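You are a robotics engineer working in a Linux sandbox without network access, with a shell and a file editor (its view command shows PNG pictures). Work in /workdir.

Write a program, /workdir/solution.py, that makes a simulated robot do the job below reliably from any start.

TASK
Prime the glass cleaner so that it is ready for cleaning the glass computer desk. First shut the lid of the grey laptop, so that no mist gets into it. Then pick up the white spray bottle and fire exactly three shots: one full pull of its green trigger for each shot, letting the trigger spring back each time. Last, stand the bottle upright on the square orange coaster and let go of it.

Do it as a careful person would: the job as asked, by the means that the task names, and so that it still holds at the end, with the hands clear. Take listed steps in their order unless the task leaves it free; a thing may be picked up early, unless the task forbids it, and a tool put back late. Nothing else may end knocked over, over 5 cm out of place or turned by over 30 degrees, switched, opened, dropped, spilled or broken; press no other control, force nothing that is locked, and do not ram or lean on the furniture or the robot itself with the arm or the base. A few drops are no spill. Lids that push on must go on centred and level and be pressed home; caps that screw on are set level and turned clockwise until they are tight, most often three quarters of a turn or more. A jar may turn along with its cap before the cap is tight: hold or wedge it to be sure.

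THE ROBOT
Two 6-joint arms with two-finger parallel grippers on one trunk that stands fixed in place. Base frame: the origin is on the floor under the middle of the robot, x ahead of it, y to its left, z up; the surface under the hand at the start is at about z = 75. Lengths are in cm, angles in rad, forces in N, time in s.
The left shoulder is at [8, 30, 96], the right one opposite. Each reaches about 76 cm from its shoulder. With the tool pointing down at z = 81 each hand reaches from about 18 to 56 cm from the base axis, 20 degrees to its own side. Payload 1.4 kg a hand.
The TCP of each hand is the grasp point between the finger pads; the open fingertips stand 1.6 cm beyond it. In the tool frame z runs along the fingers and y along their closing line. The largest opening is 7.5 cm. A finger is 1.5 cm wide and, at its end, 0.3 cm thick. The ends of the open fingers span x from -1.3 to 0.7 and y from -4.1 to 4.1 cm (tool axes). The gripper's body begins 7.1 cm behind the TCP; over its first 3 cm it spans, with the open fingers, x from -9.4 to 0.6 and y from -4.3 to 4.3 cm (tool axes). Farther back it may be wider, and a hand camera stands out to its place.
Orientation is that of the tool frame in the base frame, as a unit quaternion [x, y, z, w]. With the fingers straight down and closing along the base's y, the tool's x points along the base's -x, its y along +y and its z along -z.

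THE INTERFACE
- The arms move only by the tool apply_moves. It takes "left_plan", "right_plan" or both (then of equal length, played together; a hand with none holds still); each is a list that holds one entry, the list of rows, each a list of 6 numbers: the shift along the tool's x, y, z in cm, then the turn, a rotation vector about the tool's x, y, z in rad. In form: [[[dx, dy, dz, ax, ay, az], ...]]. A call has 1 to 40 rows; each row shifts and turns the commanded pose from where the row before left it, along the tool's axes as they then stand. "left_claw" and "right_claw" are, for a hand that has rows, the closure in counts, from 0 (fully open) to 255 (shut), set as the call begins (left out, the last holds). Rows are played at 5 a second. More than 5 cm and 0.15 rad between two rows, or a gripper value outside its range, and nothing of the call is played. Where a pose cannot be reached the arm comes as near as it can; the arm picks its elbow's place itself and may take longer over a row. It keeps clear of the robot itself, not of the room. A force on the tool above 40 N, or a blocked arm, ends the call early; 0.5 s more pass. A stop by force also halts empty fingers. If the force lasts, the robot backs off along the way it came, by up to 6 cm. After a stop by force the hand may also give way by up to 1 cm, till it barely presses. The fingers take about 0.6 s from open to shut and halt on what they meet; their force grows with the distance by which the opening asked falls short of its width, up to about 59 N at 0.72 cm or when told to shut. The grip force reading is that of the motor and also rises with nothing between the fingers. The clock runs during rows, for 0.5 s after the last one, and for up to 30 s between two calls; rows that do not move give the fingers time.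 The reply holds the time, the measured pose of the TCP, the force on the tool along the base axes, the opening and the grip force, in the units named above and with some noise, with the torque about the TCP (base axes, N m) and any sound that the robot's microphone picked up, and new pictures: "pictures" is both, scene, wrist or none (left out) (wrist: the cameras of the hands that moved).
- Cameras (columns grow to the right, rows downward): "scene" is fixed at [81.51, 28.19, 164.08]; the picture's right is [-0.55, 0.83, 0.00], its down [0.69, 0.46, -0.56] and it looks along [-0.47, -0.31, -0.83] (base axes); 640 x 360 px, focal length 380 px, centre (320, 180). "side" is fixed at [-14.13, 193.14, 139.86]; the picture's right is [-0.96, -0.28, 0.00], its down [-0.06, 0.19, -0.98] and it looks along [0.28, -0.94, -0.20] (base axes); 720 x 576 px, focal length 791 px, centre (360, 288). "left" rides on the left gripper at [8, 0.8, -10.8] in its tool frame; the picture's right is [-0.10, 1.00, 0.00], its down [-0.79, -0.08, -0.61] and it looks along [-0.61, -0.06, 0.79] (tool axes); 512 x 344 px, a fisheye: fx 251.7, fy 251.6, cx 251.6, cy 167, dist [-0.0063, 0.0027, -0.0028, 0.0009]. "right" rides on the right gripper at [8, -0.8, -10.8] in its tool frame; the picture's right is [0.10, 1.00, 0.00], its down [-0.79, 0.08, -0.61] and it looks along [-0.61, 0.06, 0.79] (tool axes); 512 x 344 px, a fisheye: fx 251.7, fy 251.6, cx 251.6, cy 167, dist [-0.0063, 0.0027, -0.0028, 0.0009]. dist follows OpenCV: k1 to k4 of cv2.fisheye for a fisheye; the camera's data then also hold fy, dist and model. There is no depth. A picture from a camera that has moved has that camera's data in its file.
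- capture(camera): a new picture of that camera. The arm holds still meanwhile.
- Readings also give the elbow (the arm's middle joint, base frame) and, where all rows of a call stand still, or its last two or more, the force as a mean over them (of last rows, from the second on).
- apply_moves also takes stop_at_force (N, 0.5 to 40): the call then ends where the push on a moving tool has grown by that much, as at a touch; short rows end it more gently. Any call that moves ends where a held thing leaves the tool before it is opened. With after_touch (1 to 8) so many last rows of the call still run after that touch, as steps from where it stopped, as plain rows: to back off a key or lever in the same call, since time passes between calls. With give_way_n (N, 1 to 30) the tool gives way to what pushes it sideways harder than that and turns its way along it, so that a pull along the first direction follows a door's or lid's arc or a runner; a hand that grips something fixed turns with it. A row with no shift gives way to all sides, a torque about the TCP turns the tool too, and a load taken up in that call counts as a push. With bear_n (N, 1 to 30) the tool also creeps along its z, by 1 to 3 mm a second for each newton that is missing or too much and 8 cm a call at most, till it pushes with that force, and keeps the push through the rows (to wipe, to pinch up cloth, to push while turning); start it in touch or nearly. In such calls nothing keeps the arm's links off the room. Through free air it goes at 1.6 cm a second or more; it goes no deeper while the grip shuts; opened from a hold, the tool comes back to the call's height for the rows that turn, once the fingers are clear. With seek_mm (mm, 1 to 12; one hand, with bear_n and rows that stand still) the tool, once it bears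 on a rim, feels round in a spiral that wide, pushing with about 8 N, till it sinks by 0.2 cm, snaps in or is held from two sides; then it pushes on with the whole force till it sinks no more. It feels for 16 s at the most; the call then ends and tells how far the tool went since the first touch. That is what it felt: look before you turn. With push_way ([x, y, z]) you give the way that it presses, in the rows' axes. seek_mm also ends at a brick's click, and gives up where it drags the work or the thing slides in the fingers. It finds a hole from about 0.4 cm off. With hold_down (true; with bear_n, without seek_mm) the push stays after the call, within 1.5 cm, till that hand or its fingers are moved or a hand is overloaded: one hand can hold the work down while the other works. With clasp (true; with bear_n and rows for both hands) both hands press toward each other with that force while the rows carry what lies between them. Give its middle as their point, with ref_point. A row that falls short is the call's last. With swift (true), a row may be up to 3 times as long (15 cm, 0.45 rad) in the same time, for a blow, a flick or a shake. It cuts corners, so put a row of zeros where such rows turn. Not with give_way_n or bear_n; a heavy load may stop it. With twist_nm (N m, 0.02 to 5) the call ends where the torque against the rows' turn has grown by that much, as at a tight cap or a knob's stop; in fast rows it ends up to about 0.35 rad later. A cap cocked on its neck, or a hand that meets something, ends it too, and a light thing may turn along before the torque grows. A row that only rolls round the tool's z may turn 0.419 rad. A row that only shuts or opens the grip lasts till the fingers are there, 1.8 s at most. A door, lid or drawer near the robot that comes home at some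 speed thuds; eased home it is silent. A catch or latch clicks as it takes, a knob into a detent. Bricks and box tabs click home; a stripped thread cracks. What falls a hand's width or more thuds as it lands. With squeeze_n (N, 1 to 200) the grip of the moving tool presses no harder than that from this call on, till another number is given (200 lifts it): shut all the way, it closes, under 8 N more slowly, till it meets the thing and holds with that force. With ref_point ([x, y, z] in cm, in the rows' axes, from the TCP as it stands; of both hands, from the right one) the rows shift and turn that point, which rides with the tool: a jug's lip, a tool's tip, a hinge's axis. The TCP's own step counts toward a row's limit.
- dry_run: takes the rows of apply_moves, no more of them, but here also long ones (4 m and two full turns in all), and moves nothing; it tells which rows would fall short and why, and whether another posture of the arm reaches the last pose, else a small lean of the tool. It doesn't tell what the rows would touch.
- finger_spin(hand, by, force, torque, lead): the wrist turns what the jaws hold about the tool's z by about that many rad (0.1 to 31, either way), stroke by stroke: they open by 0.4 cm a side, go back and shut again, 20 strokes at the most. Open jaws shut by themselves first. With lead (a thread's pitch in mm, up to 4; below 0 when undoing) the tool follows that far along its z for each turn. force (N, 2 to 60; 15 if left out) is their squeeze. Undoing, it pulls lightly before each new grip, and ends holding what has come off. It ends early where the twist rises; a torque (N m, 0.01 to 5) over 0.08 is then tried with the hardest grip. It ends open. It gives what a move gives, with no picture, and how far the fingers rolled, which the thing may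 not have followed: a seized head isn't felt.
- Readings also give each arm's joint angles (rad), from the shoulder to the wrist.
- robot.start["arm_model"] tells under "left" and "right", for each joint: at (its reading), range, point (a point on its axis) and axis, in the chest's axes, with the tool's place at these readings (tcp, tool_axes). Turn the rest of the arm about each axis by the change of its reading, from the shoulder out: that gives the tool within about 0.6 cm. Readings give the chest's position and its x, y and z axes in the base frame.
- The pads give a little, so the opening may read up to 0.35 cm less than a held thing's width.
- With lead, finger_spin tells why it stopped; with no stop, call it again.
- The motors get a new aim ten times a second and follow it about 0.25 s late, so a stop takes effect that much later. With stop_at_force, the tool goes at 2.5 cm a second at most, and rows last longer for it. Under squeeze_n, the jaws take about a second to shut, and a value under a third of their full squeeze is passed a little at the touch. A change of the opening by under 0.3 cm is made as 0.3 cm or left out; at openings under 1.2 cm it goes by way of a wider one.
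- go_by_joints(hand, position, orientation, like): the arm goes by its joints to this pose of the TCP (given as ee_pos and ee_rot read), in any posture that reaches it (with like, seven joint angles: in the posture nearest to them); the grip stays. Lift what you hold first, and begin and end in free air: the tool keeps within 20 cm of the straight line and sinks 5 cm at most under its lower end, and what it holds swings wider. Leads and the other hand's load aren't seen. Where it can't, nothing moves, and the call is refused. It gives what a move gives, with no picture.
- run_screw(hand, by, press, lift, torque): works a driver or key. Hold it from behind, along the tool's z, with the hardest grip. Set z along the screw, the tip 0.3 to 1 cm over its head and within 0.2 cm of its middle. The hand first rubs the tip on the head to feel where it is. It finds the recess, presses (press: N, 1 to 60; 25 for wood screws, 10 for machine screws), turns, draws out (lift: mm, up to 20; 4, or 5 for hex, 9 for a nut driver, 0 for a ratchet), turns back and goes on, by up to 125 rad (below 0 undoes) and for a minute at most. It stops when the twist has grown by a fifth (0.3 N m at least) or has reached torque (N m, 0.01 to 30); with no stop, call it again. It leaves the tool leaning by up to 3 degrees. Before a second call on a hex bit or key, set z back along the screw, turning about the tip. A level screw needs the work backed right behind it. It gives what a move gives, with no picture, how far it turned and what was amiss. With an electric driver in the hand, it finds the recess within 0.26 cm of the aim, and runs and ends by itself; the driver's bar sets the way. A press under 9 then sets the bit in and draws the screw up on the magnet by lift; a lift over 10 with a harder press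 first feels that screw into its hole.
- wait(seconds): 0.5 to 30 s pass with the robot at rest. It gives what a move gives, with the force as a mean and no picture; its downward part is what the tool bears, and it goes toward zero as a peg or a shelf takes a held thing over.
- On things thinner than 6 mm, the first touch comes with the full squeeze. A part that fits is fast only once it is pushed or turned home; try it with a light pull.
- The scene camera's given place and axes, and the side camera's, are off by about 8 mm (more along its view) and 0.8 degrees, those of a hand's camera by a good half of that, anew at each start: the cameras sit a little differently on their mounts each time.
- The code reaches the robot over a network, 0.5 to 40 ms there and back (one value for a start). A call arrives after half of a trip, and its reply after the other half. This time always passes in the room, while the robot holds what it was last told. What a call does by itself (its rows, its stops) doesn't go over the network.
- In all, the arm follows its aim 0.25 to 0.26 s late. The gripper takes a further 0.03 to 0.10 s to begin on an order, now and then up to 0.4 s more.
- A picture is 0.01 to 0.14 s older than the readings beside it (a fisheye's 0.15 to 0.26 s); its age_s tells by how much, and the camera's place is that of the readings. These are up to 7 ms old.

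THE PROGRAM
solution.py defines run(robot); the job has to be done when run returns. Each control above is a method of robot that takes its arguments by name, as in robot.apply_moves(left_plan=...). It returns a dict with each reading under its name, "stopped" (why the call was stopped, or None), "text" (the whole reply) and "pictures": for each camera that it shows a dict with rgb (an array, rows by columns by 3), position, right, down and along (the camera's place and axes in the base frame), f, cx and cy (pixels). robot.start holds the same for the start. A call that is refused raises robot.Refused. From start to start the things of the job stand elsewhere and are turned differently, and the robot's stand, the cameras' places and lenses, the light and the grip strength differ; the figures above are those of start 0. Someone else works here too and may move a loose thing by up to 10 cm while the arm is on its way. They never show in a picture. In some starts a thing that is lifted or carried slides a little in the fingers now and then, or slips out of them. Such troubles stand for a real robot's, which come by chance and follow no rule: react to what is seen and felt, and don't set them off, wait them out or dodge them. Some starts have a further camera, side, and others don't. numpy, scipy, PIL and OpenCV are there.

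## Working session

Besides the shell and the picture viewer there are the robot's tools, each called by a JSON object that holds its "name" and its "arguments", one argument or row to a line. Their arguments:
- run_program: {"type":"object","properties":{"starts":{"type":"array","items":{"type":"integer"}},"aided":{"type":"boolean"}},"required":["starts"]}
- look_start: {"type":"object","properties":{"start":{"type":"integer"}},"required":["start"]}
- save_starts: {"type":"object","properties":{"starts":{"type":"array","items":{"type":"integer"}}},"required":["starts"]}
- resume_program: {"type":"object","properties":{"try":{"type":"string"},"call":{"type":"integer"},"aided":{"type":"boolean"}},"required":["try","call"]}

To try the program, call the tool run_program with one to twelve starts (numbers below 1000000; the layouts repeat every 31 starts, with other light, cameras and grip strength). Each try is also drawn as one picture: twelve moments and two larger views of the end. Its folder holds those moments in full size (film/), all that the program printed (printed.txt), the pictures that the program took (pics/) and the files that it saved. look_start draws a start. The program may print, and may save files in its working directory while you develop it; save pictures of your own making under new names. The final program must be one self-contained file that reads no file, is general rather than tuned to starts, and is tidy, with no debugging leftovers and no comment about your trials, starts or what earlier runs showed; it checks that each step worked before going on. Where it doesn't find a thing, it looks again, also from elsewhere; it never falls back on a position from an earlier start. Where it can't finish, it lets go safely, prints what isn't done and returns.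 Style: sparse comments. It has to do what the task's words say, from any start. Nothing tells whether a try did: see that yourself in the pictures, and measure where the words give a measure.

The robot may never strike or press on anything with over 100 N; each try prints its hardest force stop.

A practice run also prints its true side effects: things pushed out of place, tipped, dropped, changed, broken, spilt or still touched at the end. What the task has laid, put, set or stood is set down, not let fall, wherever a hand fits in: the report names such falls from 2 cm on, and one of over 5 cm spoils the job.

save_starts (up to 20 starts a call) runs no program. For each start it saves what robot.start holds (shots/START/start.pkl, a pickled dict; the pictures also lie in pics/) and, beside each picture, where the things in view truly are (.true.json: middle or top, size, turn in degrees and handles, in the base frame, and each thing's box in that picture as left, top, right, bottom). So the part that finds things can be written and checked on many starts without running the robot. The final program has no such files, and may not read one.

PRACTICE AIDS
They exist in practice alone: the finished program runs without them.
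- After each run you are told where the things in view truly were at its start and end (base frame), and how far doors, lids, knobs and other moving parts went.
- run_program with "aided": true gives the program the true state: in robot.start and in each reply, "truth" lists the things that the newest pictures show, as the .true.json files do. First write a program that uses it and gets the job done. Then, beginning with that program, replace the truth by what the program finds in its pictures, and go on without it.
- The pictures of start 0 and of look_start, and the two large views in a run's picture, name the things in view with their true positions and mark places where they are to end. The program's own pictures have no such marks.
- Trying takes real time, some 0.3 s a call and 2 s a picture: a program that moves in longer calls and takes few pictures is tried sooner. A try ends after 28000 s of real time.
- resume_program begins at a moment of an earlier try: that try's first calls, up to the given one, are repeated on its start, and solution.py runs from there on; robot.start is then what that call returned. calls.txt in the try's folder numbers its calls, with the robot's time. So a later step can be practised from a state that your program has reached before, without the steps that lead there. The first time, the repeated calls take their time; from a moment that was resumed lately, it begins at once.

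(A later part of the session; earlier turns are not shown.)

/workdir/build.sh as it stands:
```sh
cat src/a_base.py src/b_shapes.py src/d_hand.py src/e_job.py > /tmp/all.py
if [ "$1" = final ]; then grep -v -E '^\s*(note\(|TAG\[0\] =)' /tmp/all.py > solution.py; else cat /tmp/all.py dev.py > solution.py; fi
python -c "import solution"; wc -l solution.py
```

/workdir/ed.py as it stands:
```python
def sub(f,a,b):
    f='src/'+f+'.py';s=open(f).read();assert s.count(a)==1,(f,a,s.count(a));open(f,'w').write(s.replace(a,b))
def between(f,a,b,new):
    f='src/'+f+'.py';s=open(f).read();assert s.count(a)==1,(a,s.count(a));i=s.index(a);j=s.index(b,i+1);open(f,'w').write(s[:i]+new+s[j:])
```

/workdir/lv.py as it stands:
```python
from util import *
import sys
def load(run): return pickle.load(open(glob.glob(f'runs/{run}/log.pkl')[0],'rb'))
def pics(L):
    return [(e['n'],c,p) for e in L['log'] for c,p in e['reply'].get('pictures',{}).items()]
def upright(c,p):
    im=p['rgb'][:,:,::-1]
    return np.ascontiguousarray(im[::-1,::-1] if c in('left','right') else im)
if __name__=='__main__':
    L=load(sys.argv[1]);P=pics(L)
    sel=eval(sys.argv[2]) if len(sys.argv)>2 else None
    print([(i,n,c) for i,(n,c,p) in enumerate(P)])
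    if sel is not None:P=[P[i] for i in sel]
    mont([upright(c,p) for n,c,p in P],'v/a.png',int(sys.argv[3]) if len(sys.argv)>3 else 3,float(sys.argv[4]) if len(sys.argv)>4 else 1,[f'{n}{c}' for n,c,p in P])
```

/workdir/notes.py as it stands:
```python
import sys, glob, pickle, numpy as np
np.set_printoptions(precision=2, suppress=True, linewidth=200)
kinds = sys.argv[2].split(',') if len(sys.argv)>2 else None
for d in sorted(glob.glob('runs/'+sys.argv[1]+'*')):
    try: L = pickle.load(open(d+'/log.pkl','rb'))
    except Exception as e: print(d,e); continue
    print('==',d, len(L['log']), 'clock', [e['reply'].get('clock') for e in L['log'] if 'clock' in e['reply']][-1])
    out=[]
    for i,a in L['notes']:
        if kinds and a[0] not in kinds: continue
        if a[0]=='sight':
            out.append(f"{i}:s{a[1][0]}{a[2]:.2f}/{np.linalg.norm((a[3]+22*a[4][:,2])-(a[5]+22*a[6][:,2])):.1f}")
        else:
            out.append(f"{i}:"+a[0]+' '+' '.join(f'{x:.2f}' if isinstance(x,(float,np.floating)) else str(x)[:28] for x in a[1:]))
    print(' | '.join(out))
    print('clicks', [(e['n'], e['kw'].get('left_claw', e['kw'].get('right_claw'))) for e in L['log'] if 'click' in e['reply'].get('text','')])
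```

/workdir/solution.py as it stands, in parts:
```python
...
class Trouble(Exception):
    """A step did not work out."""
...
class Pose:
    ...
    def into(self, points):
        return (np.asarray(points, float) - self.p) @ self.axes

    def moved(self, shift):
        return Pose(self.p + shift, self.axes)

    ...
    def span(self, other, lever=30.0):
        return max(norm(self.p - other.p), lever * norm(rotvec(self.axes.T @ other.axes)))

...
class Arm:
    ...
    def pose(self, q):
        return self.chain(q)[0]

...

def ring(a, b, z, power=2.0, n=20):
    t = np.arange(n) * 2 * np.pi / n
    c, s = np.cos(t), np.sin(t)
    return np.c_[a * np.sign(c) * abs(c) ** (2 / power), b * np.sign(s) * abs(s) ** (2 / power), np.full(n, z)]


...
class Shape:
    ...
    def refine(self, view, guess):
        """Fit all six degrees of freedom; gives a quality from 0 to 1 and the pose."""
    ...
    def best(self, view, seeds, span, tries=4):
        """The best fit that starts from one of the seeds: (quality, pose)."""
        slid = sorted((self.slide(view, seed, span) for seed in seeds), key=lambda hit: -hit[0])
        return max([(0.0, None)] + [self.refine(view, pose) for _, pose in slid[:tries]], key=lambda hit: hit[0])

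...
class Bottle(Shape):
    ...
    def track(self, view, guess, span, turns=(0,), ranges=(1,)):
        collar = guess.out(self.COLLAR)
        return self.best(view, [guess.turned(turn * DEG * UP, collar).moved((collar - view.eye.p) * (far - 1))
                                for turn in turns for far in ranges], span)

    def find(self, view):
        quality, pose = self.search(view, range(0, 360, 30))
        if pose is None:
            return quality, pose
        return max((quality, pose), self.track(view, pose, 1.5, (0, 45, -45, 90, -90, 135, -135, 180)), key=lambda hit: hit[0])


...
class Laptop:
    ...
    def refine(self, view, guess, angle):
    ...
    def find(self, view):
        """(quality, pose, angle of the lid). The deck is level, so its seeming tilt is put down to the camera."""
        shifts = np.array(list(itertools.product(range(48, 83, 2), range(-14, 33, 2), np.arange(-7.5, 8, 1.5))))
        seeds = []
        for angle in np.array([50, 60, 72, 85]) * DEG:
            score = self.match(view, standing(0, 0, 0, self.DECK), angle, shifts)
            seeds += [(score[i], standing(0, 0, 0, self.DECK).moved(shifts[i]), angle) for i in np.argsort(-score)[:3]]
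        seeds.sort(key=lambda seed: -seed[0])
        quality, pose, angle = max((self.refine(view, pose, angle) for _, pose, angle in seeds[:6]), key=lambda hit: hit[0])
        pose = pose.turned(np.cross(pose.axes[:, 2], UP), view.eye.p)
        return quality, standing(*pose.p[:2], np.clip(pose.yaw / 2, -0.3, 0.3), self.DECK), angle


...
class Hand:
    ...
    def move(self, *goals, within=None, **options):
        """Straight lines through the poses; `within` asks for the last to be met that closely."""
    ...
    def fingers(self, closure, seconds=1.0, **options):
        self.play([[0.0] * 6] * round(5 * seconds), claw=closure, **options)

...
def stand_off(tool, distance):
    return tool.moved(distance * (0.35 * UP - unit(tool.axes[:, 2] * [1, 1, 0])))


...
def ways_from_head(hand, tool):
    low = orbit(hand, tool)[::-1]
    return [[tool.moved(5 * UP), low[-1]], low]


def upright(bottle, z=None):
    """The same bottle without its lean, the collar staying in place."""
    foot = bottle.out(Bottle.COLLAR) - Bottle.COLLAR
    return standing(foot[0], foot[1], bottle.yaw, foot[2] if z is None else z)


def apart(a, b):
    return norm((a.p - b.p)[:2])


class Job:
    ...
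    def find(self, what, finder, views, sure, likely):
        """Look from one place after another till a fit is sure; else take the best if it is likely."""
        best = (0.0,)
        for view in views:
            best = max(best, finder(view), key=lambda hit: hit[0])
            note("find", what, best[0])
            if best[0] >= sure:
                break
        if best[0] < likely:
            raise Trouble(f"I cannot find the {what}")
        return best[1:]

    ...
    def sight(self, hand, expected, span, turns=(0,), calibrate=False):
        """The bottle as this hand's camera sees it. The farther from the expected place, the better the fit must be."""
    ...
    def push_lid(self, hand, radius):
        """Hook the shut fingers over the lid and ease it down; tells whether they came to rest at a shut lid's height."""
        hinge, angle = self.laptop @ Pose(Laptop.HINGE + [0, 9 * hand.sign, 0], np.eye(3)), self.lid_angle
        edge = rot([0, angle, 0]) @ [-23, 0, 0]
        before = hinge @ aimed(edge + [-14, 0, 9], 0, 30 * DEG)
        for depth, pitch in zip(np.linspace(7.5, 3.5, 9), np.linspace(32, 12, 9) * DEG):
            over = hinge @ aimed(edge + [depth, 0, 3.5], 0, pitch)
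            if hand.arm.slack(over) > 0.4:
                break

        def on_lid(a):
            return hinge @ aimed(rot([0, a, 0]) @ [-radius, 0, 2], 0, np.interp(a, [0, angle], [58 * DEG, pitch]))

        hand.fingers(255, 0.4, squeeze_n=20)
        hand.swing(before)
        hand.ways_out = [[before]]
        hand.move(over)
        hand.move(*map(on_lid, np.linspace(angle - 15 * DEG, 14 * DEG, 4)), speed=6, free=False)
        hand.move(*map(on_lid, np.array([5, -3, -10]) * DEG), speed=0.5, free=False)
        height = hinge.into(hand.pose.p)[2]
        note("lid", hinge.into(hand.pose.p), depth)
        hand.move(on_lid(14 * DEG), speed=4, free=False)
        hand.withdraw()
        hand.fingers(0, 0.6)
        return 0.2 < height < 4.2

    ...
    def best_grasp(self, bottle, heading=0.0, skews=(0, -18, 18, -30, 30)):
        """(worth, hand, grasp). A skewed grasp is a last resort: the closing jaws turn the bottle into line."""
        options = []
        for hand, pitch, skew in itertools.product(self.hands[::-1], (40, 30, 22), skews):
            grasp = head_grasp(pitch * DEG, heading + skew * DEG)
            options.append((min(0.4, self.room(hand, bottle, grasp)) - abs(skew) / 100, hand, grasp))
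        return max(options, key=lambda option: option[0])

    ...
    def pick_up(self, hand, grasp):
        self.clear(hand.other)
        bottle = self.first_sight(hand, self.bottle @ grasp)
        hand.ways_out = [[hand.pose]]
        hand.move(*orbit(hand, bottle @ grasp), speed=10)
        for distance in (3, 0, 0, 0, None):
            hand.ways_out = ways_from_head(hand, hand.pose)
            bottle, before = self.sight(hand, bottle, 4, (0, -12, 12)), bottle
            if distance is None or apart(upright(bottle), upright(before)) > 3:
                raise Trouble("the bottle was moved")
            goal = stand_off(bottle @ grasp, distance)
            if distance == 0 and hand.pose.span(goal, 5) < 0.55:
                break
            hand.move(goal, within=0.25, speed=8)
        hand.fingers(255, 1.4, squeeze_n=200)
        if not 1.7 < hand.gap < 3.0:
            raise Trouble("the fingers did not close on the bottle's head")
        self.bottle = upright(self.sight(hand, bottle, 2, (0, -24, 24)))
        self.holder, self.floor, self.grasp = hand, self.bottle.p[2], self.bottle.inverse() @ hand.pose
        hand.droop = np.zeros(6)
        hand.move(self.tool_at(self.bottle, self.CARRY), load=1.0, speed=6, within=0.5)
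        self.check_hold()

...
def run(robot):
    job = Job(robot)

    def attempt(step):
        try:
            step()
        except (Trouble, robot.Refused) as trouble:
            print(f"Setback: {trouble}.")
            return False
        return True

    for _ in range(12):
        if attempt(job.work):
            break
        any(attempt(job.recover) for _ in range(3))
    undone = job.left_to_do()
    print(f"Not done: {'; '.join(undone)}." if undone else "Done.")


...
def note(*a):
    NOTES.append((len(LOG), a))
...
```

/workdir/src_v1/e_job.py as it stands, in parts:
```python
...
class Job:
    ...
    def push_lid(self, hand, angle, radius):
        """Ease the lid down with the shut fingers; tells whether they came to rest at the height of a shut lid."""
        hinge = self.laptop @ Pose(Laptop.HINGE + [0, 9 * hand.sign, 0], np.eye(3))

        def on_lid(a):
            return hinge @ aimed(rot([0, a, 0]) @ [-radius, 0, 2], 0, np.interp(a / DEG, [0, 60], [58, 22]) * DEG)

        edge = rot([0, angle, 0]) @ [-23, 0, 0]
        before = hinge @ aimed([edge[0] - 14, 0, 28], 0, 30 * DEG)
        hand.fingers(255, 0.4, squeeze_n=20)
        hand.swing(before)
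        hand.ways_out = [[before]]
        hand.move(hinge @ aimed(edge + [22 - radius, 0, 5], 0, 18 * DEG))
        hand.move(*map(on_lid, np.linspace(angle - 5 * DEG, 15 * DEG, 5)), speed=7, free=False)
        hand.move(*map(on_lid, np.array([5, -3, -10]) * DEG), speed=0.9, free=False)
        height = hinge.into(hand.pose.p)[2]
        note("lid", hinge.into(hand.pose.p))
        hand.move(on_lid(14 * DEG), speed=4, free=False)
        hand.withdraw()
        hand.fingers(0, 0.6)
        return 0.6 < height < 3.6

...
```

```bash
cd /workdir && cat moved.py | head -30; python moved.py 015; python notes.py 015_start353; python notes.py 015 slid,down,miss,pinch,gap | cut -c1-900
```

```text
from lv import *
for f in sorted(sum([glob.glob(f'runs/{r}*/log.pkl') for r in sys.argv[1:]],[])):
    L=pickle.load(open(f,'rb'));T={t['name']:t for t in things(int(f.split('start')[1][:-8])%31).values()};held=False;out=[]
    for e in L['log']:
        r=e['reply']
        if 'clock' in r: held=any(1.5<r[h+'_finger_gap']<3 for h in('left','right')) 
        load=any(s['load']>0 for s in e['state'].values())
        for t in r.get('truth',[]):
            n=t['name']
            if n in T and 'centre' in t and n not in('laptop lid','spray bottle trigger') and not(n=='spray bottle' and held):
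                d=np.subtract(t['centre'],T[n]['centre'])
                if np.linalg.norm(d)>(1.5 if n=='spray bottle' else 0.45): out.append((e['n'],e['tag'],n,d.round(1).tolist(),t.get('tilt')))
            T[n]=t
    if out: print(f[5:-8],out)
== runs/015_start353 183 clock 301.4
13:find open laptop 0.72 | 25:lid [-17.37  -0.08   2.23] 6.00 | 33:shut 0.18 | 36:find bottle standing on the desk 0.75 | 37:find coaster 0.97 | 37:grasp -1.00 right 0.40 right | 40:sr0.54/1.1 | 43:sr0.52/0.7 | 46:sr0.52/0.1 | 49:sr0.46/0.1 | 51:sr0.46/0.1 | 54:sr0.46/0.1 | 54:slid [ 0.05  0.06 -0.04] | 59:sr0.50/0.2 | 59:slid [0.15 0.01 0.03] | 64:down 0.07 | 70:find bottle standing on the desk 0.76 | 71:find coaster 0.96 | 71:grasp 0.40 left 0.40 right | 74:sl0.60/2.6 | 77:sl0.48/0.5 | 84:sl0.51/0.4 | 95:sl0.45/0.7 | 98:sl0.49/0.5 | 101:sl0.45/0.5 | 107:find bottle standing on the desk 0.76 | 108:find coaster 0.96 | 108:grasp 0.40 left 0.40 right | 111:sl0.61/2.5 | 114:sl0.49/0.5 | 117:sl0.50/0.3 | 120:sl0.49/0.2 | 122:sl0.44/0.6 | 127:sl0.46/0.1 | 127:slid [ 0.03 -0.    0.05] | 133:sl0.45/0.0 | 133:slid [-0.04 -0.01 -0.02] | 136:sr0.54/0.7 | 141:sr0.56/0.2 | 148:sr0.55/0.2 | 151:sr0.51/0.2 | 151:pinch [ 0.01 -0.12 -0.17] | 152:gap 4.69 | 154:sr0.50/0.2 | 154:pinch [ 0.25 -0.03 -0.14] | 155:gap 4.66 | 157:sr0.51/0.1 | 157:pinch [ 0.25  0.04 -0.14] | 158:gap 4.20 | 164:miss 0.74 0.96 [ 0.03 10.05 -0.  ] 2.70 | 164:find bottle and the coaster toget 1.47 | 169:sl0.53/0.1 | 169:slid [ 0.02 -0.05  0.05] | 170:miss 0.71 0.92 [ 0.48 -0.02 -0.  ] 2.17 | 170:find bottle and the coaster toget 1.42 | 175:down -0.10 | 181:miss 0.81 0.88 [ 0.62 -0.36  0.  ] 0.05 | 181:find bottle and the coaster toget 1.47
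clicks [(152, 255), (155, 255), (158, 255)]
== runs/015_start131 149 clock 266.5
56:slid [ 0.01  0.03 -0.06] | 59:slid [0.01 0.07 0.1 ] | 64:down 0.39 | 96:slid [ 0.03  0.01 -0.  ] | 102:slid [0.01 0.01 0.09] | 117:pinch [-0.15  0.1   0.02] | 118:gap 5.08 | 120:pinch [-0.09 -0.01  0.  ] | 121:gap 5.00 | 123:pinch [0.05 0.14 0.12] | 124:gap 4.97 | 130:miss 0.79 0.94 [  1.65 -12.65  -0.  ] 3.15 | 135:slid [-0.07 -0.05 -0.1 ] | 136:miss 0.76 0.96 [-0.43 -0.05 -0.  ] 3.16 | 141:down -0.24 | 147:miss 0.91 0.94 [-0.51 -0.61  0.  ] 0.45
clicks [(118, 255), (121, 255), (124, 255)]
== runs/015_start15 132 clock 229.5
60:slid [ 0.2   0.01 -0.05] | 67:slid [-0.11  0.    0.01] | 92:pinch [-0.29  0.26  0.03] | 93:gap 5.12 | 95:pinch [-0.29  0.22  0.05] | 96:gap 5.02 | 98:pinch [-0.06  0.07 -0.04] | 99:gap 4.98 | 105:miss 0.74 0.96 [ 2.38 31.52 -0.  ] 0.55 | 114:slid [ 0.03 -0.01 -0.51] | 115:miss 0.78 0.96 [ 0.17  0.88 -0.  ] 1.08 | 118:slid [0.03 0.   0.02] | 119:miss 0.79 0.96 [-0.26 -0.05 -0.  ] 0.84 | 124:down 0.75 | 130:miss 0.86 0.95 [ 0.04 -0.27  0.  ] 0.15
clicks [(93, 255), (96, 255), (99, 255)]
== runs/015_start18 186 clock 312.8
58:slid [-0.01 -0.03 -0.03] | 63:slid [-0.06  0.04  0.03] | 68:down 0.45 | 99:slid [-0.01 -0.   -0.02] | 106:slid [ 0.65  0.18 -0.11] | 125:pinch [-0.11  0.09  0.11] | 126:gap 4.94 | 128:pinch [ 0.15 -0.01  0.19] | 129:gap 4.87 | 131:pinch [0.12 0.1  0.07] | 132:gap 4.83 | 138:miss 0.45 0.98 [ 0.45 21.53 -0.  ] 0.18 | 141:miss 0.50 0.76 [ 1.82 21.51 -0.  ] 2.94 | 144:miss 0.25 0.62 [ 2.13 21.51 -0.  ] 2.94 | 147:miss 0.58 0.83 [ 1.13 25.09 -0.  ] 1.48 | 152:slid [-0.47 -0.07  0.11] | 153:miss 0.45 0.83 [-1.06 -1.59 -0.  ] 1.22 | 156:miss 0.46 0.70 [ 0.96 -1.14 -0.  ] 5.32 | 159:miss 0.70 0.77 [-0.84 -0.31 -0.  ] 5.04 | 166:slid [-0.01 -0.06  0.01]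 | 167:miss 0.36 0.91 [ 0.38 -1.13 -0.  ] 0.60 | 170:miss 0.42 0.74 [ 2.98 -1.55 -0.  ] 5.01 | 173:miss 0.72 0.79 [ 0.13 -0.05 -0.  ] 4.79 | 178:down 0.89 | 184:miss 0.67 0.94 [-0.54 -0.07 -0.  ] 0.10
clicks [(126, 255), (129, 255), (132, 255)]
== runs/015_start242 181 clock 292.8
58:slid [-0.02 -0.01  0.06] | 63:slid [-0.09 -0.09 -0.07] | 68:down 0.43 | 94:slid [ 0.01 -0.04  0.  ] | 100:slid [ 0.5   0.04 -0.19] | 142:pinch [-0.15  0.03  0.49] | 143:gap 5.11 | 145:pinch [-0.07 -0.03  0.65] | 146:gap 5.14 | 148:pinch [-0.16 -0.05  0.74] | 153:pinch [-0.06  0.02 -0.05] | 154:gap 4.94 | 160:miss 0.69 0.97 [ 0.19 22.01 -0.  ] 1.36 | 167:slid [-0.53 -0.04  0.27] | 168:miss 0.79 0.95 [-0.31  0.46 -0.  ] 1.49 | 173:down 0.93 | 179:miss 0.81 0.92 [-0.44 -0.07  0.  ] 0.30
clicks [(143, 255), (146, 255), (154, 255)]
== runs/015_start30 117 clock 211.8
60:slid [-0.04  0.04 -0.05] | 65:slid [-0.04 -0.03  0.07] | 85:pinch [0.   0.16 0.17] | 86:gap 4.99 | 88:pinch [0.01 0.14 0.25] | 89:gap 4.93 | 91:pinch [0.13 0.18 0.24] | 92:gap 4.80 | 98:miss 0.76 0.97 [ 3.85 22.37 -0.  ] 1.14 | 103:slid [-0.04  0.04 -0.04] | 104:miss 0.78 0.96 [ 0.09  0.34 -0.  ] 0.61 | 109:down -0.21 | 115:miss 0.86 0.93 [ 0.22 -0.2   0.  ] 0.63
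clicks [(86, 255), (89, 255), (92, 255)]
== runs/015_start353 183 clock 301.4
54:slid [ 0.05  0.06 -0.04] | 59:slid [0.15 0.01 0.03] | 64:down 0.07 | 127:slid [ 0.03 -0.    0.05] | 133:slid [-0.04 -0.01 -0.02] | 151:pinch [ 0.01 -0.12 -0.17] | 152:gap 4.69 | 154:pinch [ 0.25 -0.03 -0.14] | 155:gap 4.66 | 157:pinch [ 0.25  0.04 -0.14] | 158:gap 4.20 | 164:miss 0.74 0.96 [ 0.03 10.05 -0.  ] 2.70 | 169:slid [ 0.02 -0.05  0.05] | 170:miss 0.71 0.92 [ 0.48 -0.02 -0.  ] 2.17 | 175:down -0.10 | 181:miss 0.81 0.88 [ 0.62 -0.36  0.  ] 0.05
clicks [(152, 255), (155, 255), (158, 255)]
== runs/015_start464 120 clock 212.9
56:slid [ 0.01  0.02 -0.1 ] | 61:slid [ 0.08  0.04 -0.01] | 82:pinch [-0.04 -0.05  0.11] | 83:gap 4.93 | 85:pinch [0.22 0.08 0.22] | 86:gap 4.82 | 88:pinch [0.24 0.14 0.25] | 89:gap 4.64 | 95:miss 0.76 0.97 [ 3.88 17.83 -0.  ] 2.74 | 102:slid [-0.09  0.   -0.03] | 103:miss 0.79 0.95 [ 0.61  0.7  -0.  ] 2.01 | 106:slid [-0.02 -0.03  0.02] | 107:miss 0.80 0.96 [-0.3   0.05 -0.  ] 2.15 | 112:down -0.17 | 118:miss 0.87 0.94 [-0.02  0.05  0.  ] 0.45
clicks [(83, 255), (86, 255), (89, 255)]
== runs/015_start575 129 clock 219.0
56:slid [-0.    0.04 -0.05] | 61:slid [ 0.54  0.08 -0.11] | 91:pinch [-0.51  0.36  0.21] | 92:gap 5.21 | 94:pinch [-0.53  0.28  0.29] | 95:gap 5.18 | 97:pinch [-0.42  0.28  0.39] | 98:gap 5.21 | 104:miss 0.62 0.90 [ 0.64 19.85 -0.  ] 2.31 | 109:slid [-0.34 -0.13  0.17] | 110:miss 0.79 0.87 [-0.67 -0.25 -0.  ] 2.27 | 115:slid [-0.05  0.05 -0.03] | 116:miss 0.79 0.88 [ 0.24 -0.3  -0.  ] 1.77 | 121:down 0.33 | 127:miss 0.79 0.86 [ 0.44  0.15 -0.  ] 0.37
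clicks [(92, 255), (95, 255), (98, 255)]
```

View /workdir/runs/015_start353/film.png

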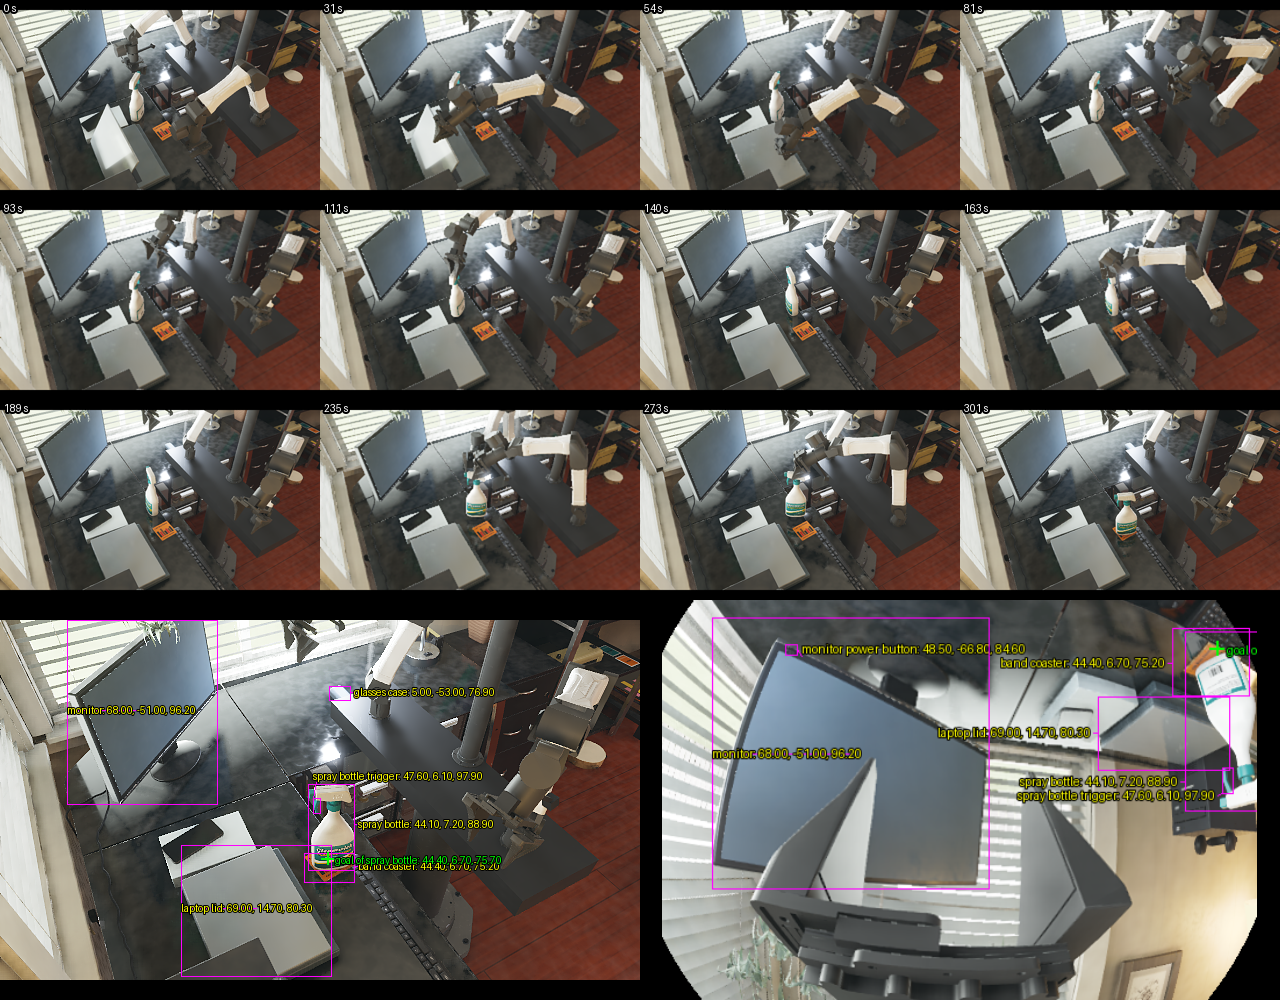

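```bash
cd /workdir && python - <<'EOF'
from ed import *
between('e_job', '        for distance in (3, 0, 0, 0, None):', '        hand.fingers(255, 1.4', '''        for step in range(6):
            hand.ways_out = ways_from_head(hand, hand.pose)
            bottle, before = self.sight(hand, bottle, 4, (0, -12, 12)), bottle
            if apart(upright(bottle), upright(before)) > 3:
                raise Trouble("the bottle was moved")
            if hand.pose.span(bottle @ grasp, 5) < 0.25 + 0.15 * step:
                break
            hand.move(stand_off(bottle @ grasp, 0 if step else 3), within=0.25, speed=8)
        else:
            raise Trouble("the fingers do not settle round the bottle's head")
''')
sub('b_shapes', "return max([(0.0, None)] + [self.refine(view, pose) for _, pose in slid[:tries]], key=lambda hit: hit[0])",
    "return best_of(self.refine(view, pose) for _, pose in slid[:tries])")
sub('b_shapes', "return max((quality, pose), self.track(view, pose, 1.5, (0, 45, -45, 90, -90, 135, -135, 180)), key=lambda hit: hit[0])",
    "return best_of([(quality, pose), self.track(view, pose, 1.5, (0, 45, -45, 90, -90, 135, -135, 180))])")
sub('b_shapes', "max((self.refine(view, pose, angle) for _, pose, angle in seeds[:6]), key=lambda hit: hit[0])", "best_of(self.refine(view, pose, angle) for _, pose, angle in seeds[:6])")
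sub('b_shapes', "def ring(", '''def best_of(hits):
    """Of tuples that begin with a quality, the best."""
    return max(hits, key=lambda hit: hit[0], default=(0.0, None))


def ring(''')
sub('e_job', "best = max(best, finder(view), key=lambda hit: hit[0])", "best = best_of([best, finder(view)])")
sub('e_job', "return max(options, key=lambda option: option[0])", "return best_of(options)")
sub('e_job', '''        if attempt(job.work):
            break
        any(attempt(job.recover) for _ in range(3))
''', '''        if attempt(job.work) or not any(attempt(job.recover) for _ in range(3)):
            break
''')
sub('e_job', '''        note("lid", hinge.into(hand.pose.p), depth)''', '''        note("lid", hinge.into(hand.pose.p))''')
EOF
sh build.sh && cp solution.py /tmp/dev_clean.py && cat >> solution.py <<'EOF'

# fault injection
_fb, _bg, _fc = Job.find_bottle, Job.best_grasp, Job.miss
CNT = dict(b=0, g=0, c=0)
def fb(self):
    _fb(self); CNT['b'] += 1
    if CNT['b'] == 1:
        self.bottle = self.bottle.moved([-4, 9, 0]); print('inject: bottle belief shifted')
def bg(self, bottle, heading=0.0, skews=None):
    if skews is None:
        w, h, g = _bg(self, bottle, heading, (-30, 30)); return w + 0.3, h, g
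    return _bg(self, bottle, heading, skews)
def miss(self, hand, height):
    b, way = _fc(self, hand, height); CNT['c'] += 1
    if CNT['c'] == 1: way = way + [0, -8, 0]; print('inject: coaster belief shifted')
    return b, way
Job.find_bottle, Job.best_grasp, Job.miss = fb, bg, miss
EOF
```

```text
1188 solution.py
```

{"name": "run_program", "arguments": {
  "starts": [33,36,70],
  "aided": true
}}

```text
start 33: the program ran to its end; ended at 210 s after 124 calls; force stops 0; side effects: none; picture: runs/016_start33/film.png
truly, at the start (base frame, cm): laptop lid middle [74.7, 9.7, 90.0], turned to 60.0 degrees (shut 0.0, open 115.0); spray bottle middle [48.7, -4.1, 88.5], turned 109.0 degrees; spray bottle trigger middle [49.8, -7.6, 97.5], turned to -0.0 degrees (shut 0.0, open 20.0); band coaster middle [44.7, 14.5, 75.2], turned -15.0 degrees; keyboard middle [39.0, 19.5, 66.9], turned -89.0 degrees; computer mouse middle [37.5, -10.5, 67.5], turned -70.0 degrees; keyboard tray middle [41.8, 13.0, 65.2], slid to 21.0 (shut 0.0, open 24.0); desk sign middle [63.5, 46.0, 78.1], turned -94.0 degrees; note block middle [71.0, -16.0, 77.0], turned -93.0 degrees; laptop stand middle [68.0, 9.5, 76.5], turned -90.0 degrees; laptop middle [69.0, 9.7, 78.9], turned -90.0 degrees; mobile phone middle [74.0, -18.0, 79.4], turned -75.0 degrees; monitor middle [68.0, -56.0, 96.2], turned -137.0 degrees; computer disc tray middle [81.5, 32.5, 95.3], slid to 0.0 (shut 0.0, open 13.5); computer middle [81.5, 42.5, 88.1], turned 0.0 degrees; headphones middle [81.5, 43.0, 104.4], turned -20.0 degrees
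truly, at the end (base frame, cm): laptop lid middle [69.0, 9.7, 80.3], turned to -0.0 degrees (shut 0.0, open 115.0); spray bottle middle [44.1, 14.5, 88.9], turned 160.0 degrees; spray bottle trigger middle [47.5, 13.3, 97.9], turned to -0.0 degrees (shut 0.0, open 20.0); band coaster middle [44.7, 14.5, 75.2], turned -15.0 degrees; monitor middle [68.0, -56.0, 96.2], turned -137.0 degrees; monitor power button middle [48.5, -71.8, 84.6], slid to -0.0 (shut 0.0, open 0.2)
truly, parts that move: laptop lid turns from 0 (shut) to 115 (open) degrees: 60 at the start, -0 to 60 on the way, -0 at the end; spray bottle trigger turns from 0 (shut) to 20 (open) degrees: -0 at the start, -0 to 20 on the way, -0 at the end; keyboard tray slides from 0 (shut) to 240 (open) mm: 210 at the start, 210 to 210 on the way, 210 at the end; computer disc tray slides from 0 (shut) to 135 (open) mm: 0 at the start, 0 to 0 on the way, 0 at the end; looper clear footswitch slides from 0 (shut) to 4 (open) mm: -0 at the start, -0 to -0 on the way, -0 at the end; monitor power button slides from 0 (shut) to 2 (open) mm: -0 at the start, -0 to -0 on the way, -0 at the end; computer power button slides from 0 (shut) to 2 (open) mm: -0 at the start, -0 to -0 on the way, -0 at the end
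inject: bottle belief shifted
inject: coaster belief shifted
Done.

start 36: the program ran to its end; ended at 208 s after 120 calls; force stops 0; side effects: none; picture: runs/016_start36/film.png
truly, at the start (base frame, cm): laptop lid middle [69.7, 9.7, 90.0], turned to 60.0 degrees (shut 0.0, open 115.0); spray bottle middle [42.2, -26.3, 88.5], turned -168.0 degrees; spray bottle trigger middle [45.8, -25.6, 97.5], turned to -0.0 degrees (shut 0.0, open 20.0); band coaster middle [39.1, 5.9, 75.2], turned -93.0 degrees; keyboard middle [34.0, 19.5, 66.9], turned -89.0 degrees; desk sign middle [58.5, 46.0, 78.1], turned -94.0 degrees; computer mouse middle [32.5, -10.5, 67.5], turned -70.0 degrees; keyboard tray middle [36.8, 13.0, 65.2], slid to 21.0 (shut 0.0, open 24.0); laptop middle [64.0, 9.7, 78.9], turned -90.0 degrees; laptop stand middle [63.0, 9.5, 76.5], turned -90.0 degrees; computer disc tray middle [76.5, 32.5, 95.3], slid to 0.0 (shut 0.0, open 13.5); computer middle [76.5, 42.5, 88.1], turned 0.0 degrees; note block middle [66.0, -16.0, 77.0], turned -93.0 degrees; headphones middle [76.5, 43.0, 104.4], turned -20.0 degrees; mobile phone middle [69.0, -18.0, 79.4], turned -75.0 degrees; computer eject button middle [81.5, 26.7, 92.8], slid to -0.0 (shut 0.0, open 0.2)
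truly, at the end (base frame, cm): laptop lid middle [64.0, 9.7, 80.3], turned to -0.0 degrees (shut 0.0, open 115.0); spray bottle middle [39.3, 6.1, 88.9], turned -132.0 degrees; spray bottle trigger middle [41.7, 8.8, 97.9], turned to -0.0 degrees (shut 0.0, open 20.0); band coaster middle [39.1, 5.9, 75.2], turned -93.0 degrees; monitor middle [63.0, -56.0, 96.2], turned -137.0 degrees; monitor power button middle [43.5, -71.8, 84.6], slid to -0.0 (shut 0.0, open 0.2); desk sign middle [58.5, 46.0, 78.1], turned -94.0 degrees
truly, parts that move: laptop lid turns from 0 (shut) to 115 (open) degrees: 60 at the start, -0 to 60 on the way, -0 at the end; spray bottle trigger turns from 0 (shut) to 20 (open) degrees: -0 at the start, -0 to 20 on the way, -0 at the end; keyboard tray slides from 0 (shut) to 240 (open) mm: 210 at the start, 210 to 210 on the way, 210 at the end; computer disc tray slides from 0 (shut) to 135 (open) mm: 0 at the start, 0 to 0 on the way, 0 at the end; computer eject button slides from 0 (shut) to 2 (open) mm: -0 at the start, -0 to -0 on the way, -0 at the end; looper clear footswitch slides from 0 (shut) to 4 (open) mm: -0 at the start, -0 to -0 on the way, -0 at the end; monitor power button slides from 0 (shut) to 2 (open) mm: -0 at the start, -0 to -0 on the way, -0 at the end; computer power button slides from 0 (shut) to 2 (open) mm: -0 at the start, -0 to -0 on the way, -0 at the end
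inject: bottle belief shifted
inject: coaster belief shifted
Done.

start 70: the program ran to its end; ended at 199 s after 108 calls; force stops 0; side effects: none; picture: runs/016_start70/film.png
truly, at the start (base frame, cm): laptop lid middle [69.7, 14.7, 90.0], turned to 60.0 degrees (shut 0.0, open 115.0); spray bottle middle [44.9, -14.5, 88.5], turned 99.0 degrees; spray bottle trigger middle [45.5, -18.2, 97.5], turned to -0.0 degrees (shut 0.0, open 20.0); band coaster middle [41.9, 11.8, 75.2], turned -26.0 degrees; keyboard middle [34.0, 24.5, 66.9], turned -89.0 degrees; keyboard tray middle [36.8, 18.0, 65.2], slid to 21.0 (shut 0.0, open 24.0); laptop middle [64.0, 14.7, 78.9], turned -90.0 degrees; laptop stand middle [63.0, 14.5, 76.5], turned -90.0 degrees; desk sign middle [58.5, 51.0, 78.1], turned -94.0 degrees; monitor middle [63.0, -51.0, 96.2], turned -137.0 degrees; computer mouse middle [32.5, -5.5, 67.5], turned -70.0 degrees; note block middle [66.0, -11.0, 77.0], turned -93.0 degrees; mobile phone middle [69.0, -13.0, 79.4], turned -75.0 degrees; computer disc tray middle [76.5, 37.5, 95.3], slid to 0.0 (shut 0.0, open 13.5); computer middle [76.5, 47.5, 88.1], turned 0.0 degrees; headphones middle [76.5, 48.0, 104.4], turned -20.0 degrees
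truly, at the end (base frame, cm): laptop lid middle [64.1, 14.7, 80.3], turned to -0.0 degrees (shut 0.0, open 115.0); spray bottle middle [40.9, 11.9, 88.9], turned 151.0 degrees; spray bottle trigger middle [44.1, 10.1, 97.9], turned to -0.0 degrees (shut 0.0, open 20.0); band coaster middle [41.9, 11.8, 75.2], turned -26.0 degrees; monitor middle [63.0, -51.0, 96.2], turned -137.0 degrees; monitor power button middle [43.5, -66.8, 84.6], slid to -0.0 (shut 0.0, open 0.2); desk sign middle [58.5, 51.0, 78.1], turned -94.0 degrees
truly, parts that move: laptop lid turns from 0 (shut) to 115 (open) degrees: 60 at the start, -0 to 60 on the way, -0 at the end; spray bottle trigger turns from 0 (shut) to 20 (open) degrees: -0 at the start, -0 to 20 on the way, -0 at the end; keyboard tray slides from 0 (shut) to 240 (open) mm: 210 at the start, 210 to 210 on the way, 210 at the end; computer disc tray slides from 0 (shut) to 135 (open) mm: 0 at the start, 0 to 0 on the way, 0 at the end; monitor power button slides from 0 (shut) to 2 (open) mm: -0 at the start, -0 to -0 on the way, -0 at the end; computer power button slides from 0 (shut) to 2 (open) mm: -0 at the start, -0 to -0 on the way, -0 at the end
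   # 22 ['heard: thud'] None []
inject: bottle belief shifted
inject: coaster belief shifted
Done.
```

```bash
cd /workdir && cp /tmp/dev_clean.py solution.py && python notes.py 016 | cut -c1-1300; python - <<'EOF'
import pickle,glob
for f in sorted(glob.glob('/workdir/runs/016*/log.pkl')):
    L=pickle.load(open(f,'rb'))
    out=[]
    for e in L['log']:
        for t in e['reply'].get('truth',[]):
            if t['name']=='spray bottle' and e['tag']=='take': out.append((e['n'],t['centre'],t['yaw'],t.get('tilt')))
    print(f,out)
EOF
```

```text
== runs/016_start33 124 clock 209.7
13:find open laptop 0.65 | 25:lid [-17.37  -0.1    2.4 ] | 33:shut 0.15 | 36:find bottle standing on the desk 0.86 | 37:find coaster 0.95 | 37:grasp 0.40 left 0.40 right | 40:sl0.16/7.2 | 41:sl0.26/9.0 | 44:sl0.50/8.5 | 47:sl0.69/2.2 | 50:sl0.60/0.3 | 53:sl0.61/0.3 | 55:sl0.51/0.3 | 62:sl0.53/0.1 | 62:slid [ 0.02 -0.06 -0.06] | 65:sl0.52/0.1 | 65:slid [-0.1  -0.02  0.03] | 68:sr0.57/4.1 | 75:sr0.55/0.6 | 80:sr0.52/0.3 | 83:sr0.54/0.1 | 86:sr0.44/0.2 | 86:pinch [-0.02 -0.15  0.07] | 87:gap 4.90 | 89:sr0.43/0.1 | 89:pinch [ 0.17 -0.04  0.12] | 90:gap 4.90 | 92:sr0.43/0.1 | 92:pinch [ 0.04 -0.15  0.12] | 93:gap 4.86 | 99:miss 0.79 0.95 [-0.05 17.9  -0.  ] 1.17 | 99:find bottle and the coaster toget 1.58 | 104:sl0.66/0.8 | 104:slid [ 0.74  0.   -0.32] | 105:miss 0.79 0.95 [ 0.78  8.38 -0.  ] 0.32 | 105:find bottle and the coaster toget 1.57 | 110:sl0.67/0.1 | 110:slid [ 0.06 -0.    0.07] | 111:miss 0.66 0.95 [ 0.22  0.21 -0.  ] 0.10 | 111:find bottle and the coaster toget 1.32 | 116:down -0.25 | 122:miss 0.61 0.93 [ 0.72 -0.02 -0.  ] 0.40 | 122:find bottle and the coaster toget 1.21
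clicks [(87, 255), (90, 255), (93, 255)]
== runs/016_start36 120 clock 208.4
13:find open laptop 0.64 | 25:lid [-17.38  -0.24   1.35] | 33:shut 0.15 | 36:find bottle standing on the desk 0.59 | 37:find coaster 0.96 | 37:grasp 0.40 right -1.00 right | 40:sr0.61/7.8 | 43:sr0.58/1.9 | 46:sr0.57/0.2 | 49:sr0.50/0.1 | 51:sr0.62/0.1 | 56:sr0.60/0.1 | 56:slid [ 0.05  0.02 -0.01] | 61:sr0.61/0.6 | 61:slid [ 0.59 -0.   -0.23] | 64:sl0.37/1.6 | 67:sl0.46/0.7 | 70:sl0.48/0.3 | 79:sl0.51/0.1 | 82:sl0.42/0.3 | 82:pinch [-0.18  0.2   0.27] | 83:gap 4.98 | 85:sl0.43/0.2 | 85:pinch [ 0.15 -0.04  0.45] | 86:gap 4.98 | 88:sl0.42/0.0 | 88:pinch [ 0.13 -0.05  0.42] | 89:gap 4.93 | 95:miss 0.66 0.97 [-2.62 26.32 -0.  ] 1.50 | 95:find bottle and the coaster toget 1.33 | 100:sr0.60/0.6 | 100:slid [-0.59 -0.04  0.23] | 101:miss 0.82 0.96 [-0.15  8.04 -0.  ] 1.21 | 101:find bottle and the coaster toget 1.60 | 106:sr0.72/0.1 | 106:slid [-0.05 -0.05 -0.  ] | 107:miss 0.80 0.96 [-0.08 -0.09 -0.  ] 1.35 | 107:find bottle and the coaster toget 1.60 | 112:down 0.38 | 118:miss 0.82 0.95 [-0.05  0.11  0.  ] 0.42 | 118:find bottle and the coaster toget 1.59
clicks [(83, 255), (86, 255), (89, 255)]
== runs/016_start70 108 clock 199.4
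13:find open laptop 0.71 | 25:lid [-17.68  -0.06   2.15] | 33:shut 0.08 | 36:find bottle standing on the desk 0.84 | 37:find coaster 0.97 | 37:grasp 0.40 left 0.40 right | 40:sl0.49/8.9 | 43:sl0.49/0.9 | 46:sl0.55/0.1 | 49:sl0.53/0.2 | 51:sl0.52/0.4 | 54:sl0.51/0.0 | 54:slid [-0.03  0.02  0.  ] | 59:sl0.44/0.9 | 59:slid [ 0.46 -0.   -0.73] | 62:sr0.44/1.3 | 65:sr0.46/0.2 | 68:sr0.45/0.1 | 71:sr0.36/0.1 | 71:pinch [-0.02 -0.04  0.15] | 72:gap 4.97 | 74:sr0.35/0.2 | 74:pinch [ 0.07 -0.06  0.12] | 75:gap 4.97 | 77:sr0.35/0.1 | 77:pinch [ 0.1  -0.04  0.16] | 78:gap 4.21 | 84:miss 0.81 0.96 [ 1.35 11.37 -0.  ] 1.22 | 84:find bottle and the coaster toget 1.60 | 89:sl0.47/0.6 | 89:slid [-0.52 -0.03  0.3 ] | 90:miss 0.81 0.95 [ 0.26  8.22 -0.  ] 0.86 | 90:find bottle and the coaster toget 1.59 | 95:sl0.47/0.6 | 95:slid [ 0.52 -0.   -0.29] | 96:miss 0.78 0.96 [ 0.64  0.11 -0.  ] 1.46 | 96:find bottle and the coaster toget 1.56 | 100:down -0.24 | 106:miss 0.85 0.90 [ 1.14 -0.2   0.  ] 0.21 | 106:find bottle and the coaster toget 1.51
clicks [(72, 255), (75, 255), (78, 255)]
/workdir/runs/016_start33/log.pkl [(36, [48.7, -4.1, 88.5], 109.0, 0), (37, [48.7, -4.1, 88.5], 109.0, 0), (38, [48.7, -4.1, 88.5], 109.0, 0), (39, [48.7, -4.1, 88.5], 109.0, 0), (40, [48.7, -4.1, 88.5], 109.0, 0), (41, [48.7, -4.1, 88.5], 109.0, 0), (42, [48.7, -4.1, 88.5], 109.0, 0), (43, [48.7, -4.1, 88.5], 109.0, 0), (44, [48.7, -4.1, 88.5], 109.0, 0), (45, [48.7, -4.1, 88.5], 109.0, 0), (46, [48.7, -4.1, 88.5], 109.0, 0), (47, [48.7, -4.1, 88.5], 109.0, 0), (48, [48.7, -4.1, 88.5], 109.0, 0), (49, [48.7, -4.1, 88.5], 109.0, 0), (50, [48.7, -4.1, 88.5], 109.0, 0), (51, [48.7, -4.1, 88.5], 109.0, 0), (52, [48.7, -4.1, 88.5], 109.0, 0), (53, [48.7, -4.1, 88.5], 109.0, 0), (54, [49.3, -4.4, 88.5], 140.0, 0), (55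, [49.3, -4.4, 88.5], 140.0, 0), (56, [48.5, -3.9, 91.3], 140.0, 2), (57, [48.5, -3.9, 91.3], 140.0, 2), (58, [49.0, -4.3, 91.0], 140.0, 1), (59, [48.9, -4.3, 90.9], 140.0, 1), (60, [48.8, -4.4, 91.2], 140.0, 1), (61, [48.8, -4.4, 91.2], 140.0, 1), (62, [48.8, -4.4, 91.2], 140.0, 1)]
/workdir/runs/016_start36/log.pkl [(36, [42.2, -26.3, 88.5], -168.0, 0), (37, [42.2, -26.3, 88.5], -168.0, 0), (38, [42.2, -26.3, 88.5], -168.0, 0), (39, [42.2, -26.3, 88.5], -168.0, 0), (40, [42.2, -26.3, 88.5], -168.0, 0), (41, [42.2, -26.3, 88.5], -168.0, 0), (42, [42.2, -26.3, 88.5], -168.0, 0), (43, [42.2, -26.3, 88.5], -168.0, 0), (44, [42.2, -26.3, 88.5], -168.0, 0), (45, [42.2, -26.3, 88.5], -168.0, 0), (46, [42.2, -26.3, 88.5], -168.0, 0), (47, [42.2, -26.3, 88.5], -168.0, 0), (48, [42.2, -26.3, 88.5], -168.0, 0), (49, [42.2, -26.3, 88.5], -168.0, 0), (50, [42.3, -26.1, 88.5], -139.0, 0), (51, [42.3, -26.1, 88.5], -139.0, 0), (52, [41.5, -26.5, 90.7], -140.0, 2), (53, [41.5, -26.5, 90.8], -140.0, 2), (54, [42.1, -25.8, 92.1], -139.0, 0), (55, [42.1, -25.8, 92.1], -139.0, 0), (56, [42.1, -25.8, 92.1], -139.0, 0)]
/workdir/runs/016_start70/log.pkl [(36, [44.9, -14.5, 88.5], 99.0, 0), (37, [44.9, -14.5, 88.5], 99.0, 0), (38, [44.9, -14.5, 88.5], 99.0, 0), (39, [44.9, -14.5, 88.5], 99.0, 0), (40, [44.9, -14.5, 88.5], 99.0, 0), (41, [44.9, -14.5, 88.5], 99.0, 0), (42, [44.9, -14.5, 88.5], 99.0, 0), (43, [44.9, -14.5, 88.5], 99.0, 0), (44, [44.9, -14.5, 88.5], 99.0, 0), (45, [44.9, -14.5, 88.5], 99.0, 0), (46, [44.9, -14.5, 88.5], 99.0, 0), (47, [44.9, -14.5, 88.5], 99.0, 0), (48, [44.9, -14.5, 88.5], 99.0, 0), (49, [44.9, -14.5, 88.5], 99.0, 0), (50, [45.5, -14.6, 88.5], 131.0, 1), (51, [45.5, -14.6, 88.5], 131.0, 1), (52, [45.0, -14.0, 91.7], 131.0, 2), (53, [45.0, -14.0, 91.6], 131.0,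 2), (54, [45.0, -14.0, 91.6], 131.0, 2)]
```

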